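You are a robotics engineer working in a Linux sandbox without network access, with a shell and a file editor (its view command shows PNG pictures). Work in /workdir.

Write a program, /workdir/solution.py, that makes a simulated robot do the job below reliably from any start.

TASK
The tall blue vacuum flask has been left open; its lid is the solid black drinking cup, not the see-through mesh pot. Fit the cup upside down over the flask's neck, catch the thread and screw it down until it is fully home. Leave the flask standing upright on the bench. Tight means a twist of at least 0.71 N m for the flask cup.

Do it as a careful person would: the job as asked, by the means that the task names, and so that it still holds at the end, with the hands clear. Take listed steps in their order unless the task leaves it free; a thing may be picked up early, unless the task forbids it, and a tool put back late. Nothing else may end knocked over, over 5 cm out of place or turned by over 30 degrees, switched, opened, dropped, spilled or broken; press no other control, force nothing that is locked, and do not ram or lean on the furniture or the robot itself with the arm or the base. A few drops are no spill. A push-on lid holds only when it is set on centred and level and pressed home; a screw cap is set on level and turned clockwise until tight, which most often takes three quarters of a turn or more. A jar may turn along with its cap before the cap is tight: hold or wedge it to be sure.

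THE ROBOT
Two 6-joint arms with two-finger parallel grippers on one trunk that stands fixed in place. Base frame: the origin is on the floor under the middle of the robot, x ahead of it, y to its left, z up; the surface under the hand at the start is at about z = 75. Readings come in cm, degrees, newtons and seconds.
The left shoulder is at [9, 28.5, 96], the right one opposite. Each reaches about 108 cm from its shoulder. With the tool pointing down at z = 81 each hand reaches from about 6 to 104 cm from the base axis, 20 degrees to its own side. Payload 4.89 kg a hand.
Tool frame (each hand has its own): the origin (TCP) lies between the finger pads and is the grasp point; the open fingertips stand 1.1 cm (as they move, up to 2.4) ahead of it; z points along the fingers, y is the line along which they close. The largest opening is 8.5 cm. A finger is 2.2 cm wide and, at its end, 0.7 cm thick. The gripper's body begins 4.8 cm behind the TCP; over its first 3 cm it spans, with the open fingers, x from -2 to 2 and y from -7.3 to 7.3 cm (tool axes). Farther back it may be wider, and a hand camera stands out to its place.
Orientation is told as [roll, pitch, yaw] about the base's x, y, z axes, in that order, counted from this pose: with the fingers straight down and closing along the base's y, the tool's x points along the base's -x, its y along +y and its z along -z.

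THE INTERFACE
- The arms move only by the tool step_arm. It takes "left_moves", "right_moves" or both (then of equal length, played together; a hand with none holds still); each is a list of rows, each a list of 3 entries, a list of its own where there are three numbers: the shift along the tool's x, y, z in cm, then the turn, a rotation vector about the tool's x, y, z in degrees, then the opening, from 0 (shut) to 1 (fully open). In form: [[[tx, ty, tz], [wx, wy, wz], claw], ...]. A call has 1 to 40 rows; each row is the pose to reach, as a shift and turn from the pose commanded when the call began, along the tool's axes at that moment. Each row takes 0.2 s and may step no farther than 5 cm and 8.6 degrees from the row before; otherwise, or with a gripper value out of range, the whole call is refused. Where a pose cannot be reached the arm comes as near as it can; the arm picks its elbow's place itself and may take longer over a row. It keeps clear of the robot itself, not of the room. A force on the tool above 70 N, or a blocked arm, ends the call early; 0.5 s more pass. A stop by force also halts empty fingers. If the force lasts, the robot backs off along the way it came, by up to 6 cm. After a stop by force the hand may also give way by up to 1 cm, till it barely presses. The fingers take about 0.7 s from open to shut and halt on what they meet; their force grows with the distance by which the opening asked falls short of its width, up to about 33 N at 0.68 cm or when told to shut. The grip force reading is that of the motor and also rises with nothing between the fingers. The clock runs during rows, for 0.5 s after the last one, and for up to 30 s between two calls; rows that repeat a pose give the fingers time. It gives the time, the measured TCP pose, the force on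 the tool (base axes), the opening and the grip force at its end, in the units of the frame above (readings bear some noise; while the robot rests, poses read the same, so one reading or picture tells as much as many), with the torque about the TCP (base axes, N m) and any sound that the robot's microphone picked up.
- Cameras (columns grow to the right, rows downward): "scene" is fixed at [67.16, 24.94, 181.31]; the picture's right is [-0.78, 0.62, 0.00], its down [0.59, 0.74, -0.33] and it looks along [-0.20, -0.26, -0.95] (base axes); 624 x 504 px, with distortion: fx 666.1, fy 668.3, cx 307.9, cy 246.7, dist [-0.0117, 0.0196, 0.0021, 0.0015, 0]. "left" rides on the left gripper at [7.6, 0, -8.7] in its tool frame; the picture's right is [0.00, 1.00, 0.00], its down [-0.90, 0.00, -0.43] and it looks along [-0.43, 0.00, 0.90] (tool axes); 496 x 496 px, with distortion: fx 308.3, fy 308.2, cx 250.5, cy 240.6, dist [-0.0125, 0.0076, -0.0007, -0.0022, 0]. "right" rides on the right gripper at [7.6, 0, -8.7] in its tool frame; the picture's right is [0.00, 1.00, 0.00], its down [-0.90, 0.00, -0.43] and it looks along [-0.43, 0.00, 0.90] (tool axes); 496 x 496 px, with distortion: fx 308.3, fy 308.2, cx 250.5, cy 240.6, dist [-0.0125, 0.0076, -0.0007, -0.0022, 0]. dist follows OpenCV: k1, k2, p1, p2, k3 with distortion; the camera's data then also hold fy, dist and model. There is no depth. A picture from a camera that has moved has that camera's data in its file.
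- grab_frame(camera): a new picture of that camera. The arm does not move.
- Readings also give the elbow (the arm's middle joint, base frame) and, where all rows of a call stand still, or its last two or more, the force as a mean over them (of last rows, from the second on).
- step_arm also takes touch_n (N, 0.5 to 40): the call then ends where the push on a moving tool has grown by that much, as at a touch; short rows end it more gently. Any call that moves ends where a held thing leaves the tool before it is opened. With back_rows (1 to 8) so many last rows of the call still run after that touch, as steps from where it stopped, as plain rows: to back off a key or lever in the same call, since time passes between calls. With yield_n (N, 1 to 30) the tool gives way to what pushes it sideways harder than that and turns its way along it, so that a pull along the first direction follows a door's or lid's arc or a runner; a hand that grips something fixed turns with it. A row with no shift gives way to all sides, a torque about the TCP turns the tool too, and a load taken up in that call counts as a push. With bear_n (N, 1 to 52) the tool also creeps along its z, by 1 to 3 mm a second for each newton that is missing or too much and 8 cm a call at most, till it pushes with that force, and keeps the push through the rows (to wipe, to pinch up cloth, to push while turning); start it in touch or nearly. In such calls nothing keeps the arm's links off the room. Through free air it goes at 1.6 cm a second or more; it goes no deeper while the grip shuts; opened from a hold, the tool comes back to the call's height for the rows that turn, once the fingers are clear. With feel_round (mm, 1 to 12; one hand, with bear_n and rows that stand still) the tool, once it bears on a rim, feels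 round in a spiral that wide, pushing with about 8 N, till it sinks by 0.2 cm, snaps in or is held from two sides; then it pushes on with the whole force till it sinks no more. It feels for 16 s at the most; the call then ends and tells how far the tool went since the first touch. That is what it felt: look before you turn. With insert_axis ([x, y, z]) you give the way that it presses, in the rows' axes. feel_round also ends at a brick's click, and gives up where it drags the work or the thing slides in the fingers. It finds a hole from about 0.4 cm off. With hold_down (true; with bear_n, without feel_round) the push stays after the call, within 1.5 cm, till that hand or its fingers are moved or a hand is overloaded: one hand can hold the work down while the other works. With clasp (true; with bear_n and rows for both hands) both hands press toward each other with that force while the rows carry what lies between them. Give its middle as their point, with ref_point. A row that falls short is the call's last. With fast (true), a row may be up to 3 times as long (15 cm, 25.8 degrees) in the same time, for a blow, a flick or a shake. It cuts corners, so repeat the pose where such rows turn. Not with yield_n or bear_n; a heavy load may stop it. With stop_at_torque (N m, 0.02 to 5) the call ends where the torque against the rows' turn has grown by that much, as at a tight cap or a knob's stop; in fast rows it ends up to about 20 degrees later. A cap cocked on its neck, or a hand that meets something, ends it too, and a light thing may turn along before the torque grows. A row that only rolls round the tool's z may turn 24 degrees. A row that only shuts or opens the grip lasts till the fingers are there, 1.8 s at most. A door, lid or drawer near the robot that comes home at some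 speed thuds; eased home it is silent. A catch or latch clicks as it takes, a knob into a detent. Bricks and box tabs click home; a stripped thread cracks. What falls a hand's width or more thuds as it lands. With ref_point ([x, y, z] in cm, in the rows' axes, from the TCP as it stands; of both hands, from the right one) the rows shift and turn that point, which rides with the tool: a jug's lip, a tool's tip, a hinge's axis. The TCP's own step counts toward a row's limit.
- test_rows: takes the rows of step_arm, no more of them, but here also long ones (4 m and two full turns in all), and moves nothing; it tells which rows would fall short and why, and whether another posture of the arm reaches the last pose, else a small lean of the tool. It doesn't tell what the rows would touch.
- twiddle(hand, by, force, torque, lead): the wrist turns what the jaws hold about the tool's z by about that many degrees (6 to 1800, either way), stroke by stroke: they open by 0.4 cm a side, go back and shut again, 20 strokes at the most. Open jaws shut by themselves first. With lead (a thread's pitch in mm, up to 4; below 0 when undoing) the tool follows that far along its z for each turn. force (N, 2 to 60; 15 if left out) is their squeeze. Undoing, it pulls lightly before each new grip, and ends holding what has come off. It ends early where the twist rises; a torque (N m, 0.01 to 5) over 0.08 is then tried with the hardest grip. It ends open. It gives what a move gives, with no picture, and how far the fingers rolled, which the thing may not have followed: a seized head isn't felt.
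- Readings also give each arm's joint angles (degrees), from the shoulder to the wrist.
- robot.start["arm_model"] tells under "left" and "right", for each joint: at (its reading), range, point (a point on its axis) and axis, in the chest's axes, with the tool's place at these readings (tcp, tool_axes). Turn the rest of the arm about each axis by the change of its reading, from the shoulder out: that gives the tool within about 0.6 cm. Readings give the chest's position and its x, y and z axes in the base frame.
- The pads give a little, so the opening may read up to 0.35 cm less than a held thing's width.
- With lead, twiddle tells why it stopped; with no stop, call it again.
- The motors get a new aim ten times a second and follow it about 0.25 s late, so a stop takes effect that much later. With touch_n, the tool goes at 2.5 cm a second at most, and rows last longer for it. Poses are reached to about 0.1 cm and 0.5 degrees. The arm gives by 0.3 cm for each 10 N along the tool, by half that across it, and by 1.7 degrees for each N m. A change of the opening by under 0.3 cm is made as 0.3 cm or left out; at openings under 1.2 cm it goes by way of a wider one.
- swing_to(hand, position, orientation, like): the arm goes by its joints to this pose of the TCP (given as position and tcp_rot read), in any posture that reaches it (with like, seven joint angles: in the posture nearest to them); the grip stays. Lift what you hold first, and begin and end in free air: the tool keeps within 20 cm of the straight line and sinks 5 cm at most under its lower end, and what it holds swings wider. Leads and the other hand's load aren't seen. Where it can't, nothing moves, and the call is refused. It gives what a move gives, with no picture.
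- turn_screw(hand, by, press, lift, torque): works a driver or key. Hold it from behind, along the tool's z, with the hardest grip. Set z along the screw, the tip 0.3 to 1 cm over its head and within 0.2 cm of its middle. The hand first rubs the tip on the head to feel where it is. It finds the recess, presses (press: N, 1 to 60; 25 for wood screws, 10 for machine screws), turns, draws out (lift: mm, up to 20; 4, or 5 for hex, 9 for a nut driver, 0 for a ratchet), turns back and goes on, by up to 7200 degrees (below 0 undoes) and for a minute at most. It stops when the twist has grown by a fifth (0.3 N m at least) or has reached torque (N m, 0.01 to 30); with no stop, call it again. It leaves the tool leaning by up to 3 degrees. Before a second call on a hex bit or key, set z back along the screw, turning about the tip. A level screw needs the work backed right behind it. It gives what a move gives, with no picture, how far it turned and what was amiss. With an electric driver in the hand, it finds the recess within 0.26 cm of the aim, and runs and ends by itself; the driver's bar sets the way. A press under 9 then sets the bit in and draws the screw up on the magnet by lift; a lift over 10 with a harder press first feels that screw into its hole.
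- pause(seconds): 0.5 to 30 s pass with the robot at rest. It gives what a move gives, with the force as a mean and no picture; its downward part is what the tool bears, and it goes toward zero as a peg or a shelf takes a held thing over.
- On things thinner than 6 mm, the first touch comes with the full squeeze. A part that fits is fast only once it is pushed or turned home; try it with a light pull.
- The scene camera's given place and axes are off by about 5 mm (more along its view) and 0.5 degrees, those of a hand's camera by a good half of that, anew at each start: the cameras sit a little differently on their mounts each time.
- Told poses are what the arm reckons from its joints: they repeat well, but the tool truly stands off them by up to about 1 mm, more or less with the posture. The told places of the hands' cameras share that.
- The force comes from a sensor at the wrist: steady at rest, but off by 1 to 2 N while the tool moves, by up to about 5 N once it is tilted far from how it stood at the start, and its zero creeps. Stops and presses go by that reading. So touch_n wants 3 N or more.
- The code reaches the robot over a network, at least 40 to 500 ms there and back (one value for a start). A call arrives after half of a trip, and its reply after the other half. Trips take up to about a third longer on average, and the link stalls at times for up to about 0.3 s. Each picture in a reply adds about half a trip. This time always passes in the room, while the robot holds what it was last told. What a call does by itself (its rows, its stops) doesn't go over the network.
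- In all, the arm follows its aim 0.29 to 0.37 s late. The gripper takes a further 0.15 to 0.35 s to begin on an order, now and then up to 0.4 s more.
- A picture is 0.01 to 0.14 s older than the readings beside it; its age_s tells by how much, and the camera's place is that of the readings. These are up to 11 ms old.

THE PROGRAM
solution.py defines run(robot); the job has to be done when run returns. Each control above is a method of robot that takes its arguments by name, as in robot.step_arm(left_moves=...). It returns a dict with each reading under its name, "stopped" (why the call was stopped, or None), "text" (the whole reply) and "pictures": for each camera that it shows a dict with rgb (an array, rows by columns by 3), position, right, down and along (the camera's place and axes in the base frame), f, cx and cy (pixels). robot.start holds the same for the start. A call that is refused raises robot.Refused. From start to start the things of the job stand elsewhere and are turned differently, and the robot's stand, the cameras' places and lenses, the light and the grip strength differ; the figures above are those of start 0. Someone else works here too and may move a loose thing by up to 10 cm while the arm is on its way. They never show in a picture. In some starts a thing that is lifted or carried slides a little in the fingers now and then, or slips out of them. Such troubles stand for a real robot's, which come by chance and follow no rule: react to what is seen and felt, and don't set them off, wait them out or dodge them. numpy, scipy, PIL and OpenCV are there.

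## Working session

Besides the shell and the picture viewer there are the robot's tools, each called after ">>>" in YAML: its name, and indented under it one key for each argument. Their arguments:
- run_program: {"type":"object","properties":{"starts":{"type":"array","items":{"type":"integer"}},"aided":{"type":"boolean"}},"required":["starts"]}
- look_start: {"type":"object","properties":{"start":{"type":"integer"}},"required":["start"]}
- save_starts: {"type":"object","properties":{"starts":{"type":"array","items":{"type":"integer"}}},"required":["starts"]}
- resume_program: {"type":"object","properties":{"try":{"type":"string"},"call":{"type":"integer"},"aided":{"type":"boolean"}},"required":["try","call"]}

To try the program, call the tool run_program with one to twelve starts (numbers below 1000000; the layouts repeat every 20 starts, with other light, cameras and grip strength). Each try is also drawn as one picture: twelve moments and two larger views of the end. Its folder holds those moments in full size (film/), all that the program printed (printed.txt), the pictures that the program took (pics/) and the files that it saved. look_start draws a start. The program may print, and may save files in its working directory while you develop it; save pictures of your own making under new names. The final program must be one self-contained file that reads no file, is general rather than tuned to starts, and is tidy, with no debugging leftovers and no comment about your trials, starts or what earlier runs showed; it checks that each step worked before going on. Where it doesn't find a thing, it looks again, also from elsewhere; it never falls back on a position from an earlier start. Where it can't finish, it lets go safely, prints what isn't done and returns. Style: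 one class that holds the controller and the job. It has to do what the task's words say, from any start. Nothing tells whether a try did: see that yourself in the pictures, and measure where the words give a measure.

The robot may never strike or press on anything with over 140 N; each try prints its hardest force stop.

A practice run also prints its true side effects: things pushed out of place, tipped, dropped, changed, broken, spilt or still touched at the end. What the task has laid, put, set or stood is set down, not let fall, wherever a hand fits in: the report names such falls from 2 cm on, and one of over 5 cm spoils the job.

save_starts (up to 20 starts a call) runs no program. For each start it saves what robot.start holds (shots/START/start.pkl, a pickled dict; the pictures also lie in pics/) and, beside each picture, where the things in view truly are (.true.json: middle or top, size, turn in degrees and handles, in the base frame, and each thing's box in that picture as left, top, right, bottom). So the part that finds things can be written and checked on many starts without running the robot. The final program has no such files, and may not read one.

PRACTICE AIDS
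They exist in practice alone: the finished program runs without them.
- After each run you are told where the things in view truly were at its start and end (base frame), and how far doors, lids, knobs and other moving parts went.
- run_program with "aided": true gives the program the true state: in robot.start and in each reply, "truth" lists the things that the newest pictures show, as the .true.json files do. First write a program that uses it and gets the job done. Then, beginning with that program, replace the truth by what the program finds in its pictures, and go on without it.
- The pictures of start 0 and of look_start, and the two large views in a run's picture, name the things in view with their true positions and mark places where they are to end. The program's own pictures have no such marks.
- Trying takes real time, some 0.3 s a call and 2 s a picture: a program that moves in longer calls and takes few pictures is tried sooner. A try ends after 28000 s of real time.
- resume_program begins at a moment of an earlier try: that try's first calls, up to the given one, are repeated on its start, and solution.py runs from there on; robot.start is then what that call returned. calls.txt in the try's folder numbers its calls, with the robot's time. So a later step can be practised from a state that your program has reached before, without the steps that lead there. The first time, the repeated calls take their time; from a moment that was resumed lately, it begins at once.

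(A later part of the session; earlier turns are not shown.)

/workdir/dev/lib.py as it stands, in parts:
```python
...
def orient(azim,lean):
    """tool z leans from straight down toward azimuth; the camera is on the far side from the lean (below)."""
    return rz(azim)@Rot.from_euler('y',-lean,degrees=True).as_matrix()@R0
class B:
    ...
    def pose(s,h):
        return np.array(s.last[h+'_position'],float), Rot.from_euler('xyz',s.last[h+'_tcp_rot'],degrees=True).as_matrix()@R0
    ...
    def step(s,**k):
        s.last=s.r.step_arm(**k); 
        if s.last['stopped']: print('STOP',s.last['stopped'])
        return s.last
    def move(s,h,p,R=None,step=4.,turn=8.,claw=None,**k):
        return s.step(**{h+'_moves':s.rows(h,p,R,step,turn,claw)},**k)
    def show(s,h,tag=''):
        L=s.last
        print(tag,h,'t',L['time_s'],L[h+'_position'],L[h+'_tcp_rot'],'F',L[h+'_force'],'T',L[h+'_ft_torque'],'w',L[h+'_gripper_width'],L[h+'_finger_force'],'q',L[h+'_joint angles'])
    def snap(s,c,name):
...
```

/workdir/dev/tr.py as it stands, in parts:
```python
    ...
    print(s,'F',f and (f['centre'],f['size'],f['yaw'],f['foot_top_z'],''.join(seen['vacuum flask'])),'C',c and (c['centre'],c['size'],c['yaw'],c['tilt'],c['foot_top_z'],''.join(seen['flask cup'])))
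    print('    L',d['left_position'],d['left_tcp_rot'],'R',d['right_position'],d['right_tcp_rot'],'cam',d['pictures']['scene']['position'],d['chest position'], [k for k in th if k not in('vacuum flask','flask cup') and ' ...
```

View /workdir/dev/t.png

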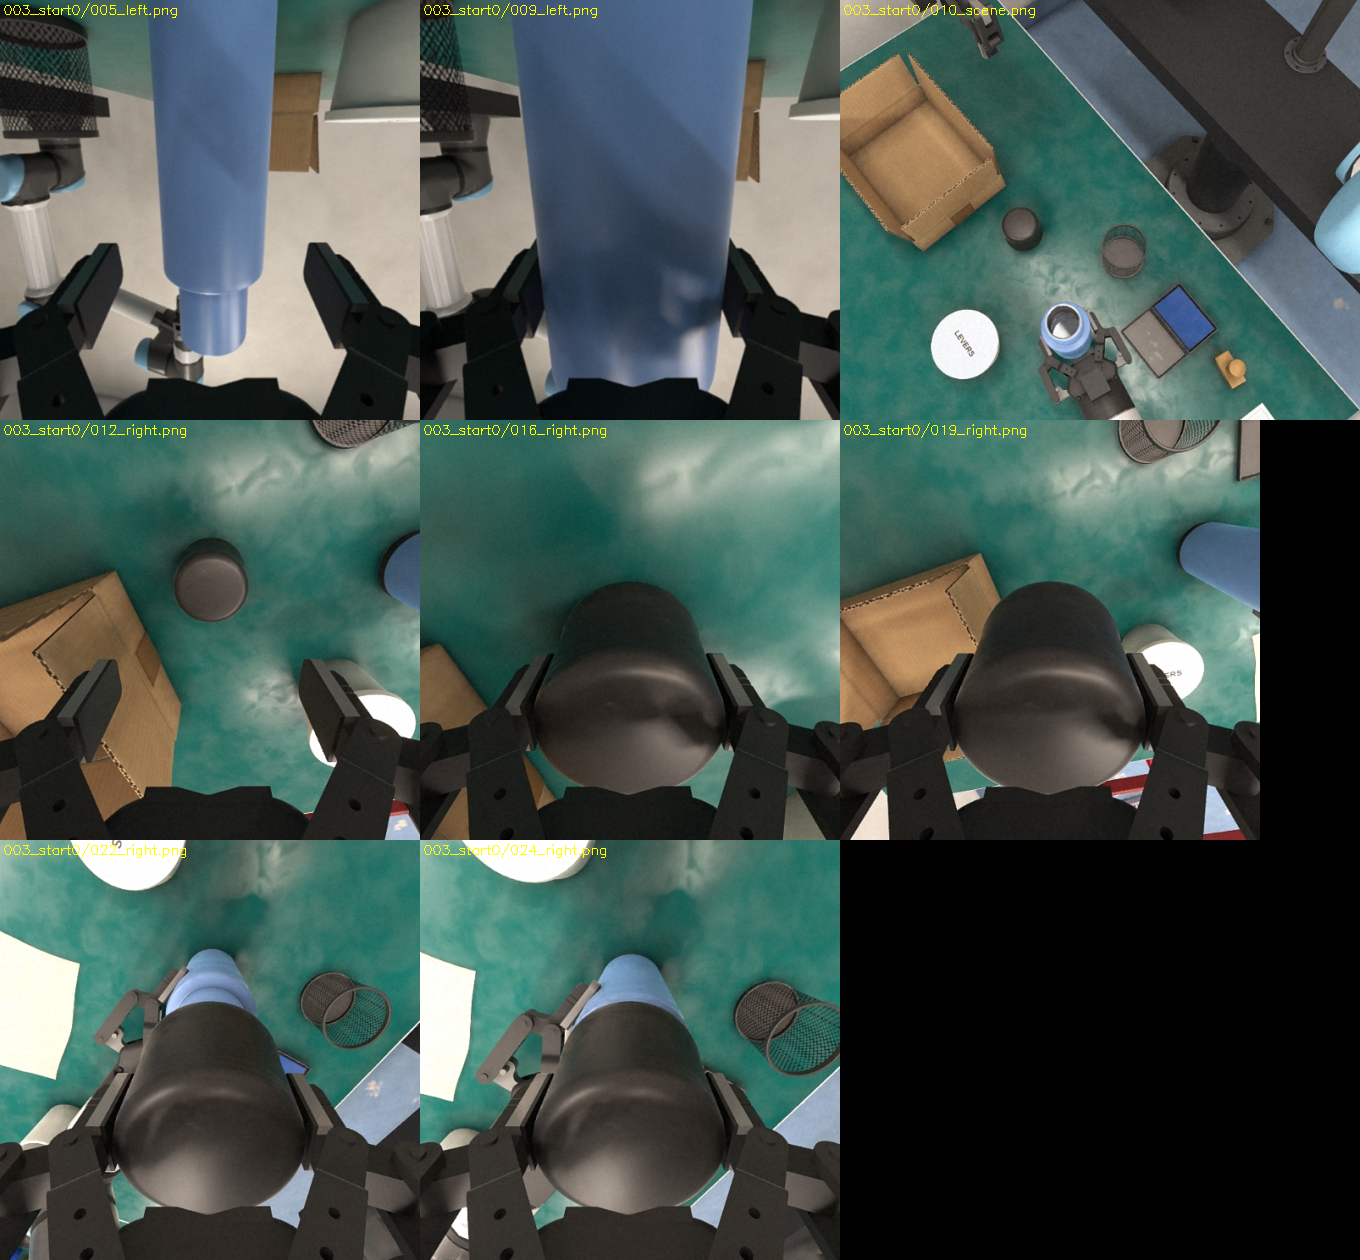

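```bash
cd /workdir; tail -4 runs/004_start0/calls.txt; head -3 runs/004_start0/printed.txt; cat dev/lib.py > solution.py; cat >> solution.py <<'E'
def run(robot):
    b=B(robot); b.claw={'left':0.,'right':0.}
    def tr():
        L=b.last
        print(L['right_position'][2],L['right_tcp_rot'][2],'Fz',L['right_force'][2],'T',L['right_ft_torque'][2],L['left_ft_torque'][2],[(t['yaw']) for t in b.last['truth'] if 'flask' in t['name']], [l for l in L['text'].split('\n') if ':' not in l or 'sound' in l])
    for k in range(26):
        b.step(right_moves=[[[0,0,0],[0,0,2 if k<18 else 8],0]]*3); tr()
E
```

```text
32 63.9 s step_arm
33 65.6 s step_arm
34 67.3 s step_arm
35 68.9 s step_arm
t 40.6 [64.99, 14.77, 99.14] [0.0, -0.1, 120.2] F [-1.1, -1.8, 9.3] T [0.02, 0.15, 0.01] LT 0.3 [([65.0, 14.8, 87.7], 16.0, 0), ([65.0, 14.8, 98.6], -135.0, 0)] []
t 42.2 [65.0, 14.8, 99.12] [0.0, 0.0, 90.6] F [-1.9, -2.7, 7.9] T [-0.05, 0.11, 0.07] LT 0.2 [([65.0, 14.8, 87.7], 16.0, 0), ([65.0, 14.8, 98.6], -165.0, 0)] []
t 43.9 [64.97, 14.78, 99.07] [-0.1, -0.1, 60.6] F [-1.5, -1.6, 7.1] T [0.04, 0.0, 0.07] LT 0.26 [([65.0, 14.8, 87.6], 16.0, 0), ([65.0, 14.8, 98.5], 165.0, 0)] []
```

>>> resume_program:
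  try: "004_start0"
  call: 34
  aided: true

```text
start 0: the program ran to its end; ended at 112 s after 26 calls; force stops 0; side effects: flask is still touched; flask/cap is still touched; picture: runs/005_start0/film.png
truly, at the start (base frame, cm): vacuum flask middle [65.0, 14.8, 87.6], turned 16.0 degrees; packing carton back flap middle [57.5, -30.6, 86.8], turned to 4.0 degrees (shut -90.0, open 60.0); packing carton right flap middle [67.3, -16.4, 86.3], turned to 5.0 degrees (shut -90.0, open 60.0); packing carton front flap middle [78.7, -29.4, 86.7], turned to 6.0 degrees (shut -90.0, open 60.0); rubber stamp middle [46.0, 37.0, 78.9], turned -100.0 degrees; flask cup middle [60.0, -7.0, 78.3], turned 90.0 degrees; packing carton left flap middle [68.7, -43.8, 86.3], turned to 7.0 degrees (shut -90.0, open 60.0)
truly, at the end (base frame, cm): vacuum flask middle [65.0, 14.9, 87.7], turned -45.0 degrees; flask cup middle [65.0, 14.9, 98.2], turned 164.0 degrees; white tub lid middle [80.0, 5.0, 82.9], turned 90.0 degrees; pen pot middle [48.0, 9.0, 79.9], turned 90.0 degrees; white parts tub middle [80.0, 5.0, 79.0], turned 90.0 degrees; ink pad middle [50.0, 25.0, 75.8], turned -90.0 degrees; rubber stamp middle [46.0, 37.0, 78.9], turned -100.0 degrees; packing carton right flap middle [67.3, -16.4, 86.3], turned to 5.0 degrees (shut -90.0, open 60.0); wiping cloth middle [91.8, 35.2, 75.1], its own corners [[104.3, 25.4, 75.1], [101.8, 47.0, 75.1], [80.0, 44.6, 75.1], [82.4, 23.0, 75.1]], 100% lying open; job card middle [50.0, 51.0, 75.0], turned -94.0 degrees
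truly, parts that move: packing carton back flap turns from -90 (shut) to 60 (open) degrees: 4 at the start, 4 to 4 on the way, 4 at the end; packing carton right flap turns from -90 (shut) to 60 (open) degrees: 5 at the start, 5 to 5 on the way, 5 at the end; packing carton front flap turns from -90 (shut) to 60 (open) degrees: 6 at the start, 6 to 6 on the way, 6 at the end; packing carton left flap turns from -90 (shut) to 60 (open) degrees: 7 at the start, 7 to 7 on the way, 7 at the end
98.45 28.3 Fz 7.4 T 0.06 0.2 [16.0, -107.0] []
98.45 26.3 Fz 8.1 T 0.13 0.08 [16.0, -109.0] []
98.45 24.6 Fz 8.1 T 0.24 -0.33 [16.0, -110.0] []
98.44 23.0 Fz 8.0 T 0.34 -0.07 [15.0, -112.0] []
98.44 21.2 Fz 7.6 T 0.41 0.0 [15.0, -114.0] []
98.44 19.2 Fz 7.5 T 0.5 -0.21 [15.0, -116.0] []
98.44 17.4 Fz 7.9 T 0.59 -0.22 [15.0, -118.0] []
98.44 15.5 Fz 7.7 T 0.68 -0.29 [15.0, -119.0] []
98.44 13.8 Fz 6.9 T 0.81 -0.51 [15.0, -121.0] []
98.43 11.8 Fz 6.4 T 0.92 -0.62 [15.0, -123.0] []
98.43 9.9 Fz 7.3 T 0.95 -0.51 [14.0, -125.0] []
98.43 8.3 Fz 5.9 T 1.05 -0.68 [14.0, -127.0] []
98.43 6.5 Fz 7.1 T 1.13 -0.8 [14.0, -128.0] []
98.43 4.6 Fz 7.4 T 1.19 -0.76 [14.0, -130.0] []
98.43 2.5 Fz 7.8 T 1.19 -0.81 [13.0, -132.0] []
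98.43 -0.1 Fz 7.8 T 0.93 -0.72 [10.0, -135.0] []
98.4 -1.8 Fz 7.0 T 1.11 -0.61 [9.0, -136.0] []
98.44 -4.5 Fz 7.8 T 0.76 -0.27 [6.0, -139.0] []
98.4 -11.5 Fz 7.0 T 1.27 -0.77 [0.0, -146.0] []
98.38 -19.8 Fz 7.5 T 1.1 -0.83 [0.0, -151.0] []
98.39 -26.8 Fz 7.2 T 1.49 -1.06 [-4.0, -155.0] []
98.38 -35.4 Fz 5.7 T 1.33 -0.77 [-12.0, -163.0] []
98.35 -44.7 Fz 7.9 T 0.55 -0.06 [-21.0, -173.0] []
98.35 -50.9 Fz 7.8 T 1.55 -1.18 [-27.0, -179.0] []
98.35 -59.4 Fz 6.6 T 1.33 -0.95 [-36.0, 173.0] []
98.35 -68.7 Fz 6.0 T 0.69 -0.28 [-45.0, 164.0] []
```

```bash
cd /workdir; cat dev/lib.py > solution.py; cat >> solution.py <<'E'
def run(robot):
    b=B(robot); b.claw={'left':0.,'right':0.}
    def tr(tag):
        L=b.last
        print(tag,L['right_position'],'F',L['right_force'],'T',L['right_ft_torque'],[(t['centre'],t['tilt']) for t in b.last['truth'] if 'flask' in t['name']], [l[:30] for l in L['text'].split('\n') if 'sound' in l])
    for dx,dy,tl in [(.15,0,0),(.25,0,0),(.35,0,0),(.5,0,0),(0,.25,0),(0,.4,0),(0,0,2),(0,0,4),(0,0,0)]:
        R=Rot.from_euler('y',tl,degrees=True).as_matrix()@orient(120,0)
        o=-R[:,2]*3.8-[0,0,3.8]
        b.move('right',np.array([65+dx,14.8+dy,105.3])+o,R,step=2)
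        b.move('right',np.array([65+dx,14.8+dy,97])+o,R,step=.5,touch_n=6); tr((dx,dy,tl))
        b.move('right',np.array([65+dx,14.8+dy,105.3])+o,R,step=1,touch_n=10); 
        if b.last['stopped']: tr('up')
E
```

```text
(no output)
```

>>> resume_program:
  try: "003_start0"
  call: 17
  aided: true

```text
start 0: the program ran to its end; ended at 87 s after 27 calls; force stops 0; side effects: flask is still touched; flask/cap is still touched; picture: runs/006_start0/film.png
truly, at the start (base frame, cm): vacuum flask middle [65.0, 14.8, 87.6], turned 16.0 degrees; packing carton back flap middle [57.5, -30.6, 86.8], turned to 4.0 degrees (shut -90.0, open 60.0); packing carton right flap middle [67.3, -16.4, 86.3], turned to 5.0 degrees (shut -90.0, open 60.0); packing carton front flap middle [78.7, -29.4, 86.7], turned to 6.0 degrees (shut -90.0, open 60.0); rubber stamp middle [46.0, 37.0, 78.9], turned -100.0 degrees; flask cup middle [60.0, -7.0, 78.3], turned 90.0 degrees; packing carton left flap middle [68.7, -43.8, 86.3], turned to 7.0 degrees (shut -90.0, open 60.0)
truly, at the end (base frame, cm): vacuum flask middle [65.4, 14.9, 87.7], turned 16.0 degrees; flask cup middle [65.0, 14.8, 104.8], turned -136.0 degrees; white tub lid middle [80.0, 5.0, 82.9], turned 90.0 degrees; marker pen middle [68.0, 29.0, 75.9], turned 110.0 degrees; white parts tub middle [80.0, 5.0, 79.0], turned 90.0 degrees; pen pot middle [48.0, 9.0, 79.9], turned 90.0 degrees; ink pad middle [50.0, 25.0, 75.8], turned -90.0 degrees; rubber stamp middle [46.0, 37.0, 78.9], turned -100.0 degrees; packing carton right flap middle [67.3, -16.4, 86.3], turned to 5.0 degrees (shut -90.0, open 60.0); wiping cloth middle [91.8, 35.2, 75.1], its own corners [[104.3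, 25.4, 75.1], [101.8, 47.0, 75.1], [80.0, 44.6, 75.1], [82.4, 23.0, 75.1]], 100% lying open; mug middle [74.0, 51.0, 79.7], turned -130.0 degrees; job card middle [50.0, 51.0, 75.0], turned -94.0 degrees
truly, parts that move: packing carton back flap turns from -90 (shut) to 60 (open) degrees: 4 at the start, 4 to 4 on the way, 4 at the end; packing carton right flap turns from -90 (shut) to 60 (open) degrees: 5 at the start, 5 to 5 on the way, 5 at the end; packing carton front flap turns from -90 (shut) to 60 (open) degrees: 6 at the start, 6 to 6 on the way, 6 at the end; packing carton left flap turns from -90 (shut) to 60 (open) degrees: 7 at the start, 7 to 7 on the way, 7 at the end
as the tool got
(0.35, 0, 0) [65.29, 14.82, 99.18] F [-0.5, 0.1, 1.4] T [-0.01, 0.1, 0.01] [([65.2, 14.9, 87.7], 0), ([65.3, 14.8, 98.6], 0)] []
STOP stopped in row 2 (right hand): the force on the tool changed by as much as was asked; the commanded pose now lies on the row's line, as far along as the tool got
up [65.34, 14.8, 99.17] F [-1.0, -0.6, -1.3] T [-0.01, -0.04, -0.03] [([65.3, 14.8, 87.7], 0), ([65.4, 14.8, 98.6], 0)] []
STOP stopped in row 15 (right hand): the force on the tool changed by as much as was asked; the commanded pose now lies on the row's line, as far along as the tool got
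(0.5, 0, 0) [65.37, 14.79, 99.19] F [-1.3, 1.0, 0.8] T [-0.11, 0.03, -0.01] [([65.3, 14.9, 87.7], 1), ([65.4, 14.8, 98.6], 1)] []
STOP stopped in row 2 (right hand): the force on the tool changed by as much as was asked; the commanded pose now lies on the row's line, as far along as the tool got
up [65.48, 14.74, 99.3] F [-1.3, -0.4, 1.0] T [0.01, -0.05, 0.0] [([65.4, 14.9, 87.7], 0), ([65.5, 14.8, 98.7], 1)] []
STOP stopped in row 4 (right hand): the force on the tool changed by as much as was asked; the commanded pose now lies on the row's line, as far along as the tool got
(0, 0.25, 0) [65.03, 15.08, 104.2] F [-0.2, 0.0, 0.6] T [0.01, -0.02, 0.0] [([65.4, 14.9, 87.7], 0), ([65.0, 15.1, 103.6], 0)] []
STOP stopped in row 5 (right hand): the force on the tool changed by as much as was asked; the commanded pose now lies on the row's line, as far along as the tool got
(0, 0.4, 0) [65.01, 15.23, 104.2] F [-0.2, -0.1, 1.1] T [0.03, -0.06, 0.0] [([65.4, 14.9, 87.7], 0), ([65.0, 15.3, 103.6], 1)] []
STOP stopped in row 5 (right hand): the force on the tool changed by as much as was asked; the commanded pose now lies on the row's line, as far along as the tool got
(0, 0, 2) [65.21, 14.83, 104.28] F [-0.6, 0.3, 1.0] T [-0.02, -0.08, 0.0] [([65.4, 14.9, 87.7], 0), ([65.2, 14.8, 103.7], 2)] []
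STOP stopped in row 5 (right hand): the force on the tool changed by as much as was asked; the commanded pose now lies on the row's line, as far along as the tool got
(0, 0, 4) [65.24, 14.82, 104.39] F [-0.4, 0.0, 1.2] T [-0.01, -0.07, 0.01] [([65.4, 14.9, 87.7], 0), ([65.2, 14.8, 103.8], 4)] []
STOP stopped in row 5 (right hand): the force on the tool changed by as much as was asked; the commanded pose now lies on the row's line, as far along as the tool got
(0, 0, 0) [64.97, 14.82, 104.17] F [0.5, 0.0, 1.0] T [0.02, 0.02, 0.01] [([65.4, 14.9, 87.7], 0), ([65.0, 14.8, 103.6], 0)] []
```

```bash
cd /workdir; grep -v STOP runs/006_start0/printed.txt | head -5
```

```text
(0.15, 0, 0) [65.05, 14.79, 99.17] F [-1.1, 0.6, 1.4] T [-0.12, 0.07, 0.0] [([65.0, 14.8, 87.7], 0), ([65.1, 14.8, 98.6], 0)] []
up [65.1, 14.77, 99.16] F [-1.0, 0.1, -1.6] T [-0.02, 0.06, 0.02] [([65.1, 14.8, 87.7], 0), ([65.1, 14.8, 98.6], 0)] []
(0.25, 0, 0) [65.16, 14.74, 99.16] F [-1.7, 1.2, 1.3] T [-0.07, 0.16, 0.01] [([65.1, 14.8, 87.7], 0), ([65.2, 14.7, 98.6], 0)] []
up [65.23, 14.77, 99.18] F [-1.0, 0.6, -2.0] T [-0.01, -0.06, -0.05] [([65.2, 14.8, 87.7], 0), ([65.2, 14.8, 98.6], 0)] []
(0.35, 0, 0) [65.29, 14.82, 99.18] F [-0.5, 0.1, 1.4] T [-0.01, 0.1, 0.01] [([65.2, 14.9, 87.7], 0), ([65.3, 14.8, 98.6], 0)] []
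```

```bash
cd /workdir; cat dev/lib.py | sed "s/if s.last\['stopped'\]: print('STOP',s.last\['stopped'\])//" > solution.py; cat >> solution.py <<'E'
def run(robot):
    b=B(robot); b.claw={'left':0.,'right':0.}
    def tr(tag):
        L=b.last
        print(tag,L['right_position'],'F',L['right_force'],[(t['centre'],t['tilt']) for t in b.last['truth'] if 'flask' in t['name']], bool(L['stopped']))
    for dx,dy,tl in [(.2,0,0),(-.2,0,0),(0,.2,0),(0,-.2,0),(.3,0,0),(-.3,0,0),(0,.3,0),(0,-.3,0),(0,0,0),(0.3,-.3,0)]:
        R=Rot.from_euler('y',tl,degrees=True).as_matrix()@orient(120,0)
        o=-R[:,2]*3.8-[0,0,3.8]
        b.move('right',np.array([65+dx,14.8+dy,105.])+o*0,R,step=1)
        b.move('right',np.array([65+dx,14.8+dy,105.])+o*0,R,step=1)
        b.move('right',np.array([65+dx,14.8+dy,103.]),R,step=.25,touch_n=4); tr((dx,dy,tl))
        p,_=b.pose('right'); b.move('right',[p[0],p[1],105.],R,step=1)
    b.move('right',np.array([65+dx,14.8+dy,103.]),R,step=.25,touch_n=4); tr('again')
    b.step(right_moves=[[[0,0,0],[0,0,0],0]]*5,bear_n=8,feel_round=7); tr('feel'); print(b.last['text'][-500:], b.last['time_s'])
E
```

```text
(no output)
```

>>> resume_program:
  try: "003_start0"
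  call: 17
  aided: true

```text
start 0: the program ran to its end; ended at 108 s after 42 calls; force stops 0; side effects: flask is still touched; flask/cap is still touched; picture: runs/007_start0/film.png
truly, at the start (base frame, cm): vacuum flask middle [65.0, 14.8, 87.6], turned 16.0 degrees; packing carton back flap middle [57.5, -30.6, 86.8], turned to 4.0 degrees (shut -90.0, open 60.0); packing carton right flap middle [67.3, -16.4, 86.3], turned to 5.0 degrees (shut -90.0, open 60.0); packing carton front flap middle [78.7, -29.4, 86.7], turned to 6.0 degrees (shut -90.0, open 60.0); rubber stamp middle [46.0, 37.0, 78.9], turned -100.0 degrees; flask cup middle [60.0, -7.0, 78.3], turned 90.0 degrees; packing carton left flap middle [68.7, -43.8, 86.3], turned to 7.0 degrees (shut -90.0, open 60.0)
truly, at the end (base frame, cm): vacuum flask middle [65.0, 14.7, 87.7], turned 16.0 degrees; flask cup middle [65.0, 14.8, 98.6], turned -135.0 degrees; white tub lid middle [80.0, 5.0, 82.9], turned 90.0 degrees; marker pen middle [68.0, 29.0, 75.9], turned 110.0 degrees; pen pot middle [48.0, 9.0, 79.9], turned 90.0 degrees; white parts tub middle [80.0, 5.0, 79.0], turned 90.0 degrees; ink pad middle [50.0, 25.0, 75.8], turned -90.0 degrees; rubber stamp middle [46.0, 37.0, 78.9], turned -100.0 degrees; packing carton right flap middle [67.3, -16.4, 86.3], turned to 5.0 degrees (shut -90.0, open 60.0); wiping cloth middle [91.8, 35.2, 75.1], its own corners [[104.3, 25.4, 75.1], [101.8, 47.0, 75.1], [80.0, 44.6, 75.1], [82.4, 23.0, 75.1]], 100% lying open; mug middle [74.0, 51.0, 79.7], turned -130.0 degrees; job card middle [50.0, 51.0, 75.0], turned -94.0 degrees
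truly, parts that move: packing carton back flap turns from -90 (shut) to 60 (open) degrees: 4 at the start, 4 to 4 on the way, 4 at the end; packing carton right flap turns from -90 (shut) to 60 (open) degrees: 5 at the start, 5 to 5 on the way, 5 at the end; packing carton front flap turns from -90 (shut) to 60 (open) degrees: 6 at the start, 6 to 6 on the way, 6 at the end; packing carton left flap turns from -90 (shut) to 60 (open) degrees: 7 at the start, 7 to 7 on the way, 7 at the end
(0.2, 0, 0) [65.17, 14.81, 102.95] F [-0.8, -0.2, 0.0] [([65.0, 14.8, 87.7], 0), ([65.2, 14.8, 102.4], 0)] False
(-0.2, 0, 0) [64.77, 14.76, 104.17] F [-0.2, 0.0, 0.3] [([65.0, 14.8, 87.7], 0), ([64.8, 14.8, 103.6], 0)] True
(0, 0.2, 0) [64.99, 15.01, 104.15] F [-0.2, -0.4, 1.2] [([65.0, 14.8, 87.6], 0), ([65.0, 15.0, 103.6], 0)] True
(0, -0.2, 0) [64.98, 14.63, 102.96] F [-0.3, 0.0, 0.3] [([65.0, 14.8, 87.6], 0), ([65.0, 14.6, 102.4], 0)] False
(0.3, 0, 0) [65.29, 14.8, 104.17] F [-0.5, -0.4, 1.4] [([65.0, 14.8, 87.6], 0), ([65.3, 14.8, 103.6], 0)] True
(-0.3, 0, 0) [64.73, 14.8, 104.17] F [-0.3, -0.3, 0.6] [([65.0, 14.8, 87.6], 0), ([64.7, 14.8, 103.6], 1)] True
(0, 0.3, 0) [65.01, 15.11, 104.15] F [0.0, 0.1, 1.1] [([65.0, 14.8, 87.6], 0), ([65.0, 15.1, 103.6], 0)] True
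(0, -0.3, 0) [64.98, 14.51, 104.15] F [0.0, -0.4, 1.4] [([65.0, 14.8, 87.6], 0), ([65.0, 14.5, 103.6], 0)] True
(0, 0, 0) [65.0, 14.77, 103.02] F [0.2, 0.2, -0.7] [([65.0, 14.8, 87.6], 0), ([65.0, 14.8, 102.5], 0)] False
(0.3, -0.3, 0) [65.19, 14.48, 104.18] F [-0.2, 0.0, 1.1] [([65.0, 14.8, 87.6], 0), ([65.2, 14.5, 103.6], 0)] True
again [65.32, 14.55, 104.18] F [0.1, -0.3, 0.7] [([65.0, 14.8, 87.6], 0), ([65.3, 14.6, 103.6], 0)] True
feel [65.03, 14.75, 99.17] F [-0.2, 0.8, 1.0] [([65.0, 14.7, 87.7], 0), ([65.0, 14.8, 98.6], 0)] True
ipper_width: 7.24
right_finger_force: 32.5
right_joint angles: [34.5, 48.6, 0.0, 42.2, 90.2, 90.1, -85.5]
right_elbow: [31.9, -23.4, 124.1]
right joints allow a turn about the tool's z of: [260.0, -90.0]
the right tool went since the first touch: [-0.26, 0.2, -4.98]
chest position: [-0.01, -0.01, 96.0]
chest axes: [[1.0, 0.0, 0.0001], [0.0, 1.0, 0.0], [-0.0001, 0.0, 1.0]]
stopped in row 5 (right hand): it sank and bears again, or is held from two sides; the commanded pose is now the measured one 107.5
```

```bash
cd /workdir; cat dev/lib.py | sed "s/if s.last\['stopped'\]: print('STOP',s.last\['stopped'\])/s.watch()/" > dev/aided.py; cat >> dev/aided.py <<'E'
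class A(B):
    def __init__(s,r):
        B.__init__(s,r); s.T={}; s.tag=''; s.log=[]; s.watch()
    def watch(s,rep=None):
        rep=rep or s.last
        if rep.get('stopped') and 'as much as was asked' not in rep['stopped']: print(s.tag,'STOP',rep['stopped'][:150])
        for t in rep['truth']:
            if 'size' not in t: continue
            o=s.T.get(t['name']); s.T[t['name']]=t
            if o and np.linalg.norm(np.subtract(o['centre'],t['centre']))>.5 and not (t['name']=='flask cup' and s.claw['right']==0):
                print('MOVED',s.tag,s.last['time_s'],t['name'],o['centre'],t['centre'],t['tilt'],'L',s.last['left_position'],'R',s.last['right_position'])
        if s.claw['right']==0 and 'flask cup' in s.T:
            p,R=s.pose('right'); c=s.T['flask cup']; d=np.round(R.T@(c['centre']-p),1)
            if np.linalg.norm(d-getattr(s,'d',np.array([0,0,.5])))>.25 or c['tilt']>1: print('INHAND',s.tag,d,c['tilt'],c['centre'],s.last['right_gripper_width'])
            s.d=d
    def look(s,c,tag):
        s.tag=tag; r=s.r.grab_frame(camera=c); s.watch(r)
        s.log.append(dict(tag=tag,cam=c,pic=r['pictures'][c],truth=r['truth'],pose={h:s.pose(h) for h in s.claw},width={h:s.last[h+'_gripper_width'] for h in s.claw}))
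    def at(s,n): return np.array(s.T[n]['centre'])
def run(robot):
    b=A(robot)
    try: job(b)
    finally: pickle.dump(b.log,open('log.pkl','wb'))
def job(b):
    F='vacuum flask';C='flask cup'
    b.look('scene','s0')
    p,_=b.pose('right'); b.move('right',[45,-25,118]); b.look('right','r0')
    for y in (40,-30,-100):
        f=b.at(F); b.move('left',[f[0],f[1],109],orient(y,0)); b.look('left','Ltop')
    az=-100; u=np.array([np.cos(np.radians(az)),np.sin(np.radians(az)),0])
    G=lambda: np.array([*b.at(F)[:2],90.])-0.4*u
    b.move('left',G()-u*12+[0,0,19],orient(az,80)); b.look('left','Lhigh')
    b.move('left',G()-u*10,orient(az,80),step=3); b.look('left','Lpre')
    b.move('left',G()-u*6,orient(az,80),step=1); b.look('left','Lnear')
    b.move('left',G(),orient(az,80),step=1); b.look('left','Lin')
    b.move('left',G(),orient(az,80),claw=0); b.look('left','Lheld'); print('lw',b.last['left_gripper_width'],b.last['left_finger_force'])
    f=b.at(F); v=f[:2]-[6,-42]; ex=np.linalg.norm(v)-82
    if ex>0:
        p,R=b.pose('left'); b.move('left',p+[0,0,.8],step=.4); q=p-ex*np.r_[v/np.linalg.norm(v),0]
        b.move('left',q+[0,0,.8],step=1.5); b.move('left',q-[0,0,.3],step=.2,touch_n=5); b.show('left'); print(b.T[F])
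    for y in (100,20,-60):
        f=b.at(F); b.move('right',[f[0],f[1],108],orient(y,0)); b.look('right','Rtop')
    b.look('scene','s1')
    if C not in b.T: print('no cup'); return
    c0=b.at(C); b.move('right',[c0[0],c0[1],108],orient(0,0)); b.look('right','Rcup')
    c=b.at(C); f=b.at(F)
    obs=[(f,3.8)]+[(np.array([c0[0]+x,c0[1]-9,0]),0) for x in range(-3,18)]
    def clear(y):
        R=orient(y,0); pts=[c+R@np.array(q) for q in [(1.5,7.3,0),(-1.5,7.3,0),(1.5,-7.3,0),(-1.5,-7.3,0),(10.6,1.5,0),(10.6,-1.5,0),(-5,2,0),(-5,-2,0)]]
        return min(np.linalg.norm((q-o)[:2])-r for q in pts for o,r in obs)
    y=max(range(-90,91,10),key=clear); print('yaw',y,round(clear(y),1))
    for z in (108,95,87):
        c=b.at(C); b.move('right',[c[0],c[1],z],orient(y,0)); b.look('right','Rcup%d'%z)
    c=b.at(C); b.move('right',[c[0],c[1],78.8],orient(y,0),step=2)
    b.move('right',[c[0],c[1],78.8],orient(y,0),claw=0); b.look('right','grip')
    def lost():
        if b.last['right_gripper_width']<6.5 or b.last['stopped']:
            print('LOST',b.last['time_s'],b.last['right_position'],b.last['right_gripper_width'],b.last['text'][-250:]); b.r.pause(seconds=3); b.look('right','lost'); b.look('scene','lost'); print(b.T[C]); return True
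    b.move('right',[c[0],c[1],106],orient(y,0),step=3); b.look('right','lifted')
    if lost(): return
    b.move('right',[f[0],f[1],105.3],orient(120,0),step=3); b.look('right','hover')
    if lost(): return
    b.move('right',np.r_[f[:2]+(b.pose('right')[0]-b.at(C))[:2],105],orient(120,0),step=3)
    p,_=b.pose('right'); b.move('right',[p[0],p[1],98],step=.5,touch_n=5); b.look('right','down'); print('z',b.last['right_position'])
E
cp dev/aided.py solution.py
```

```text
(no output)
```

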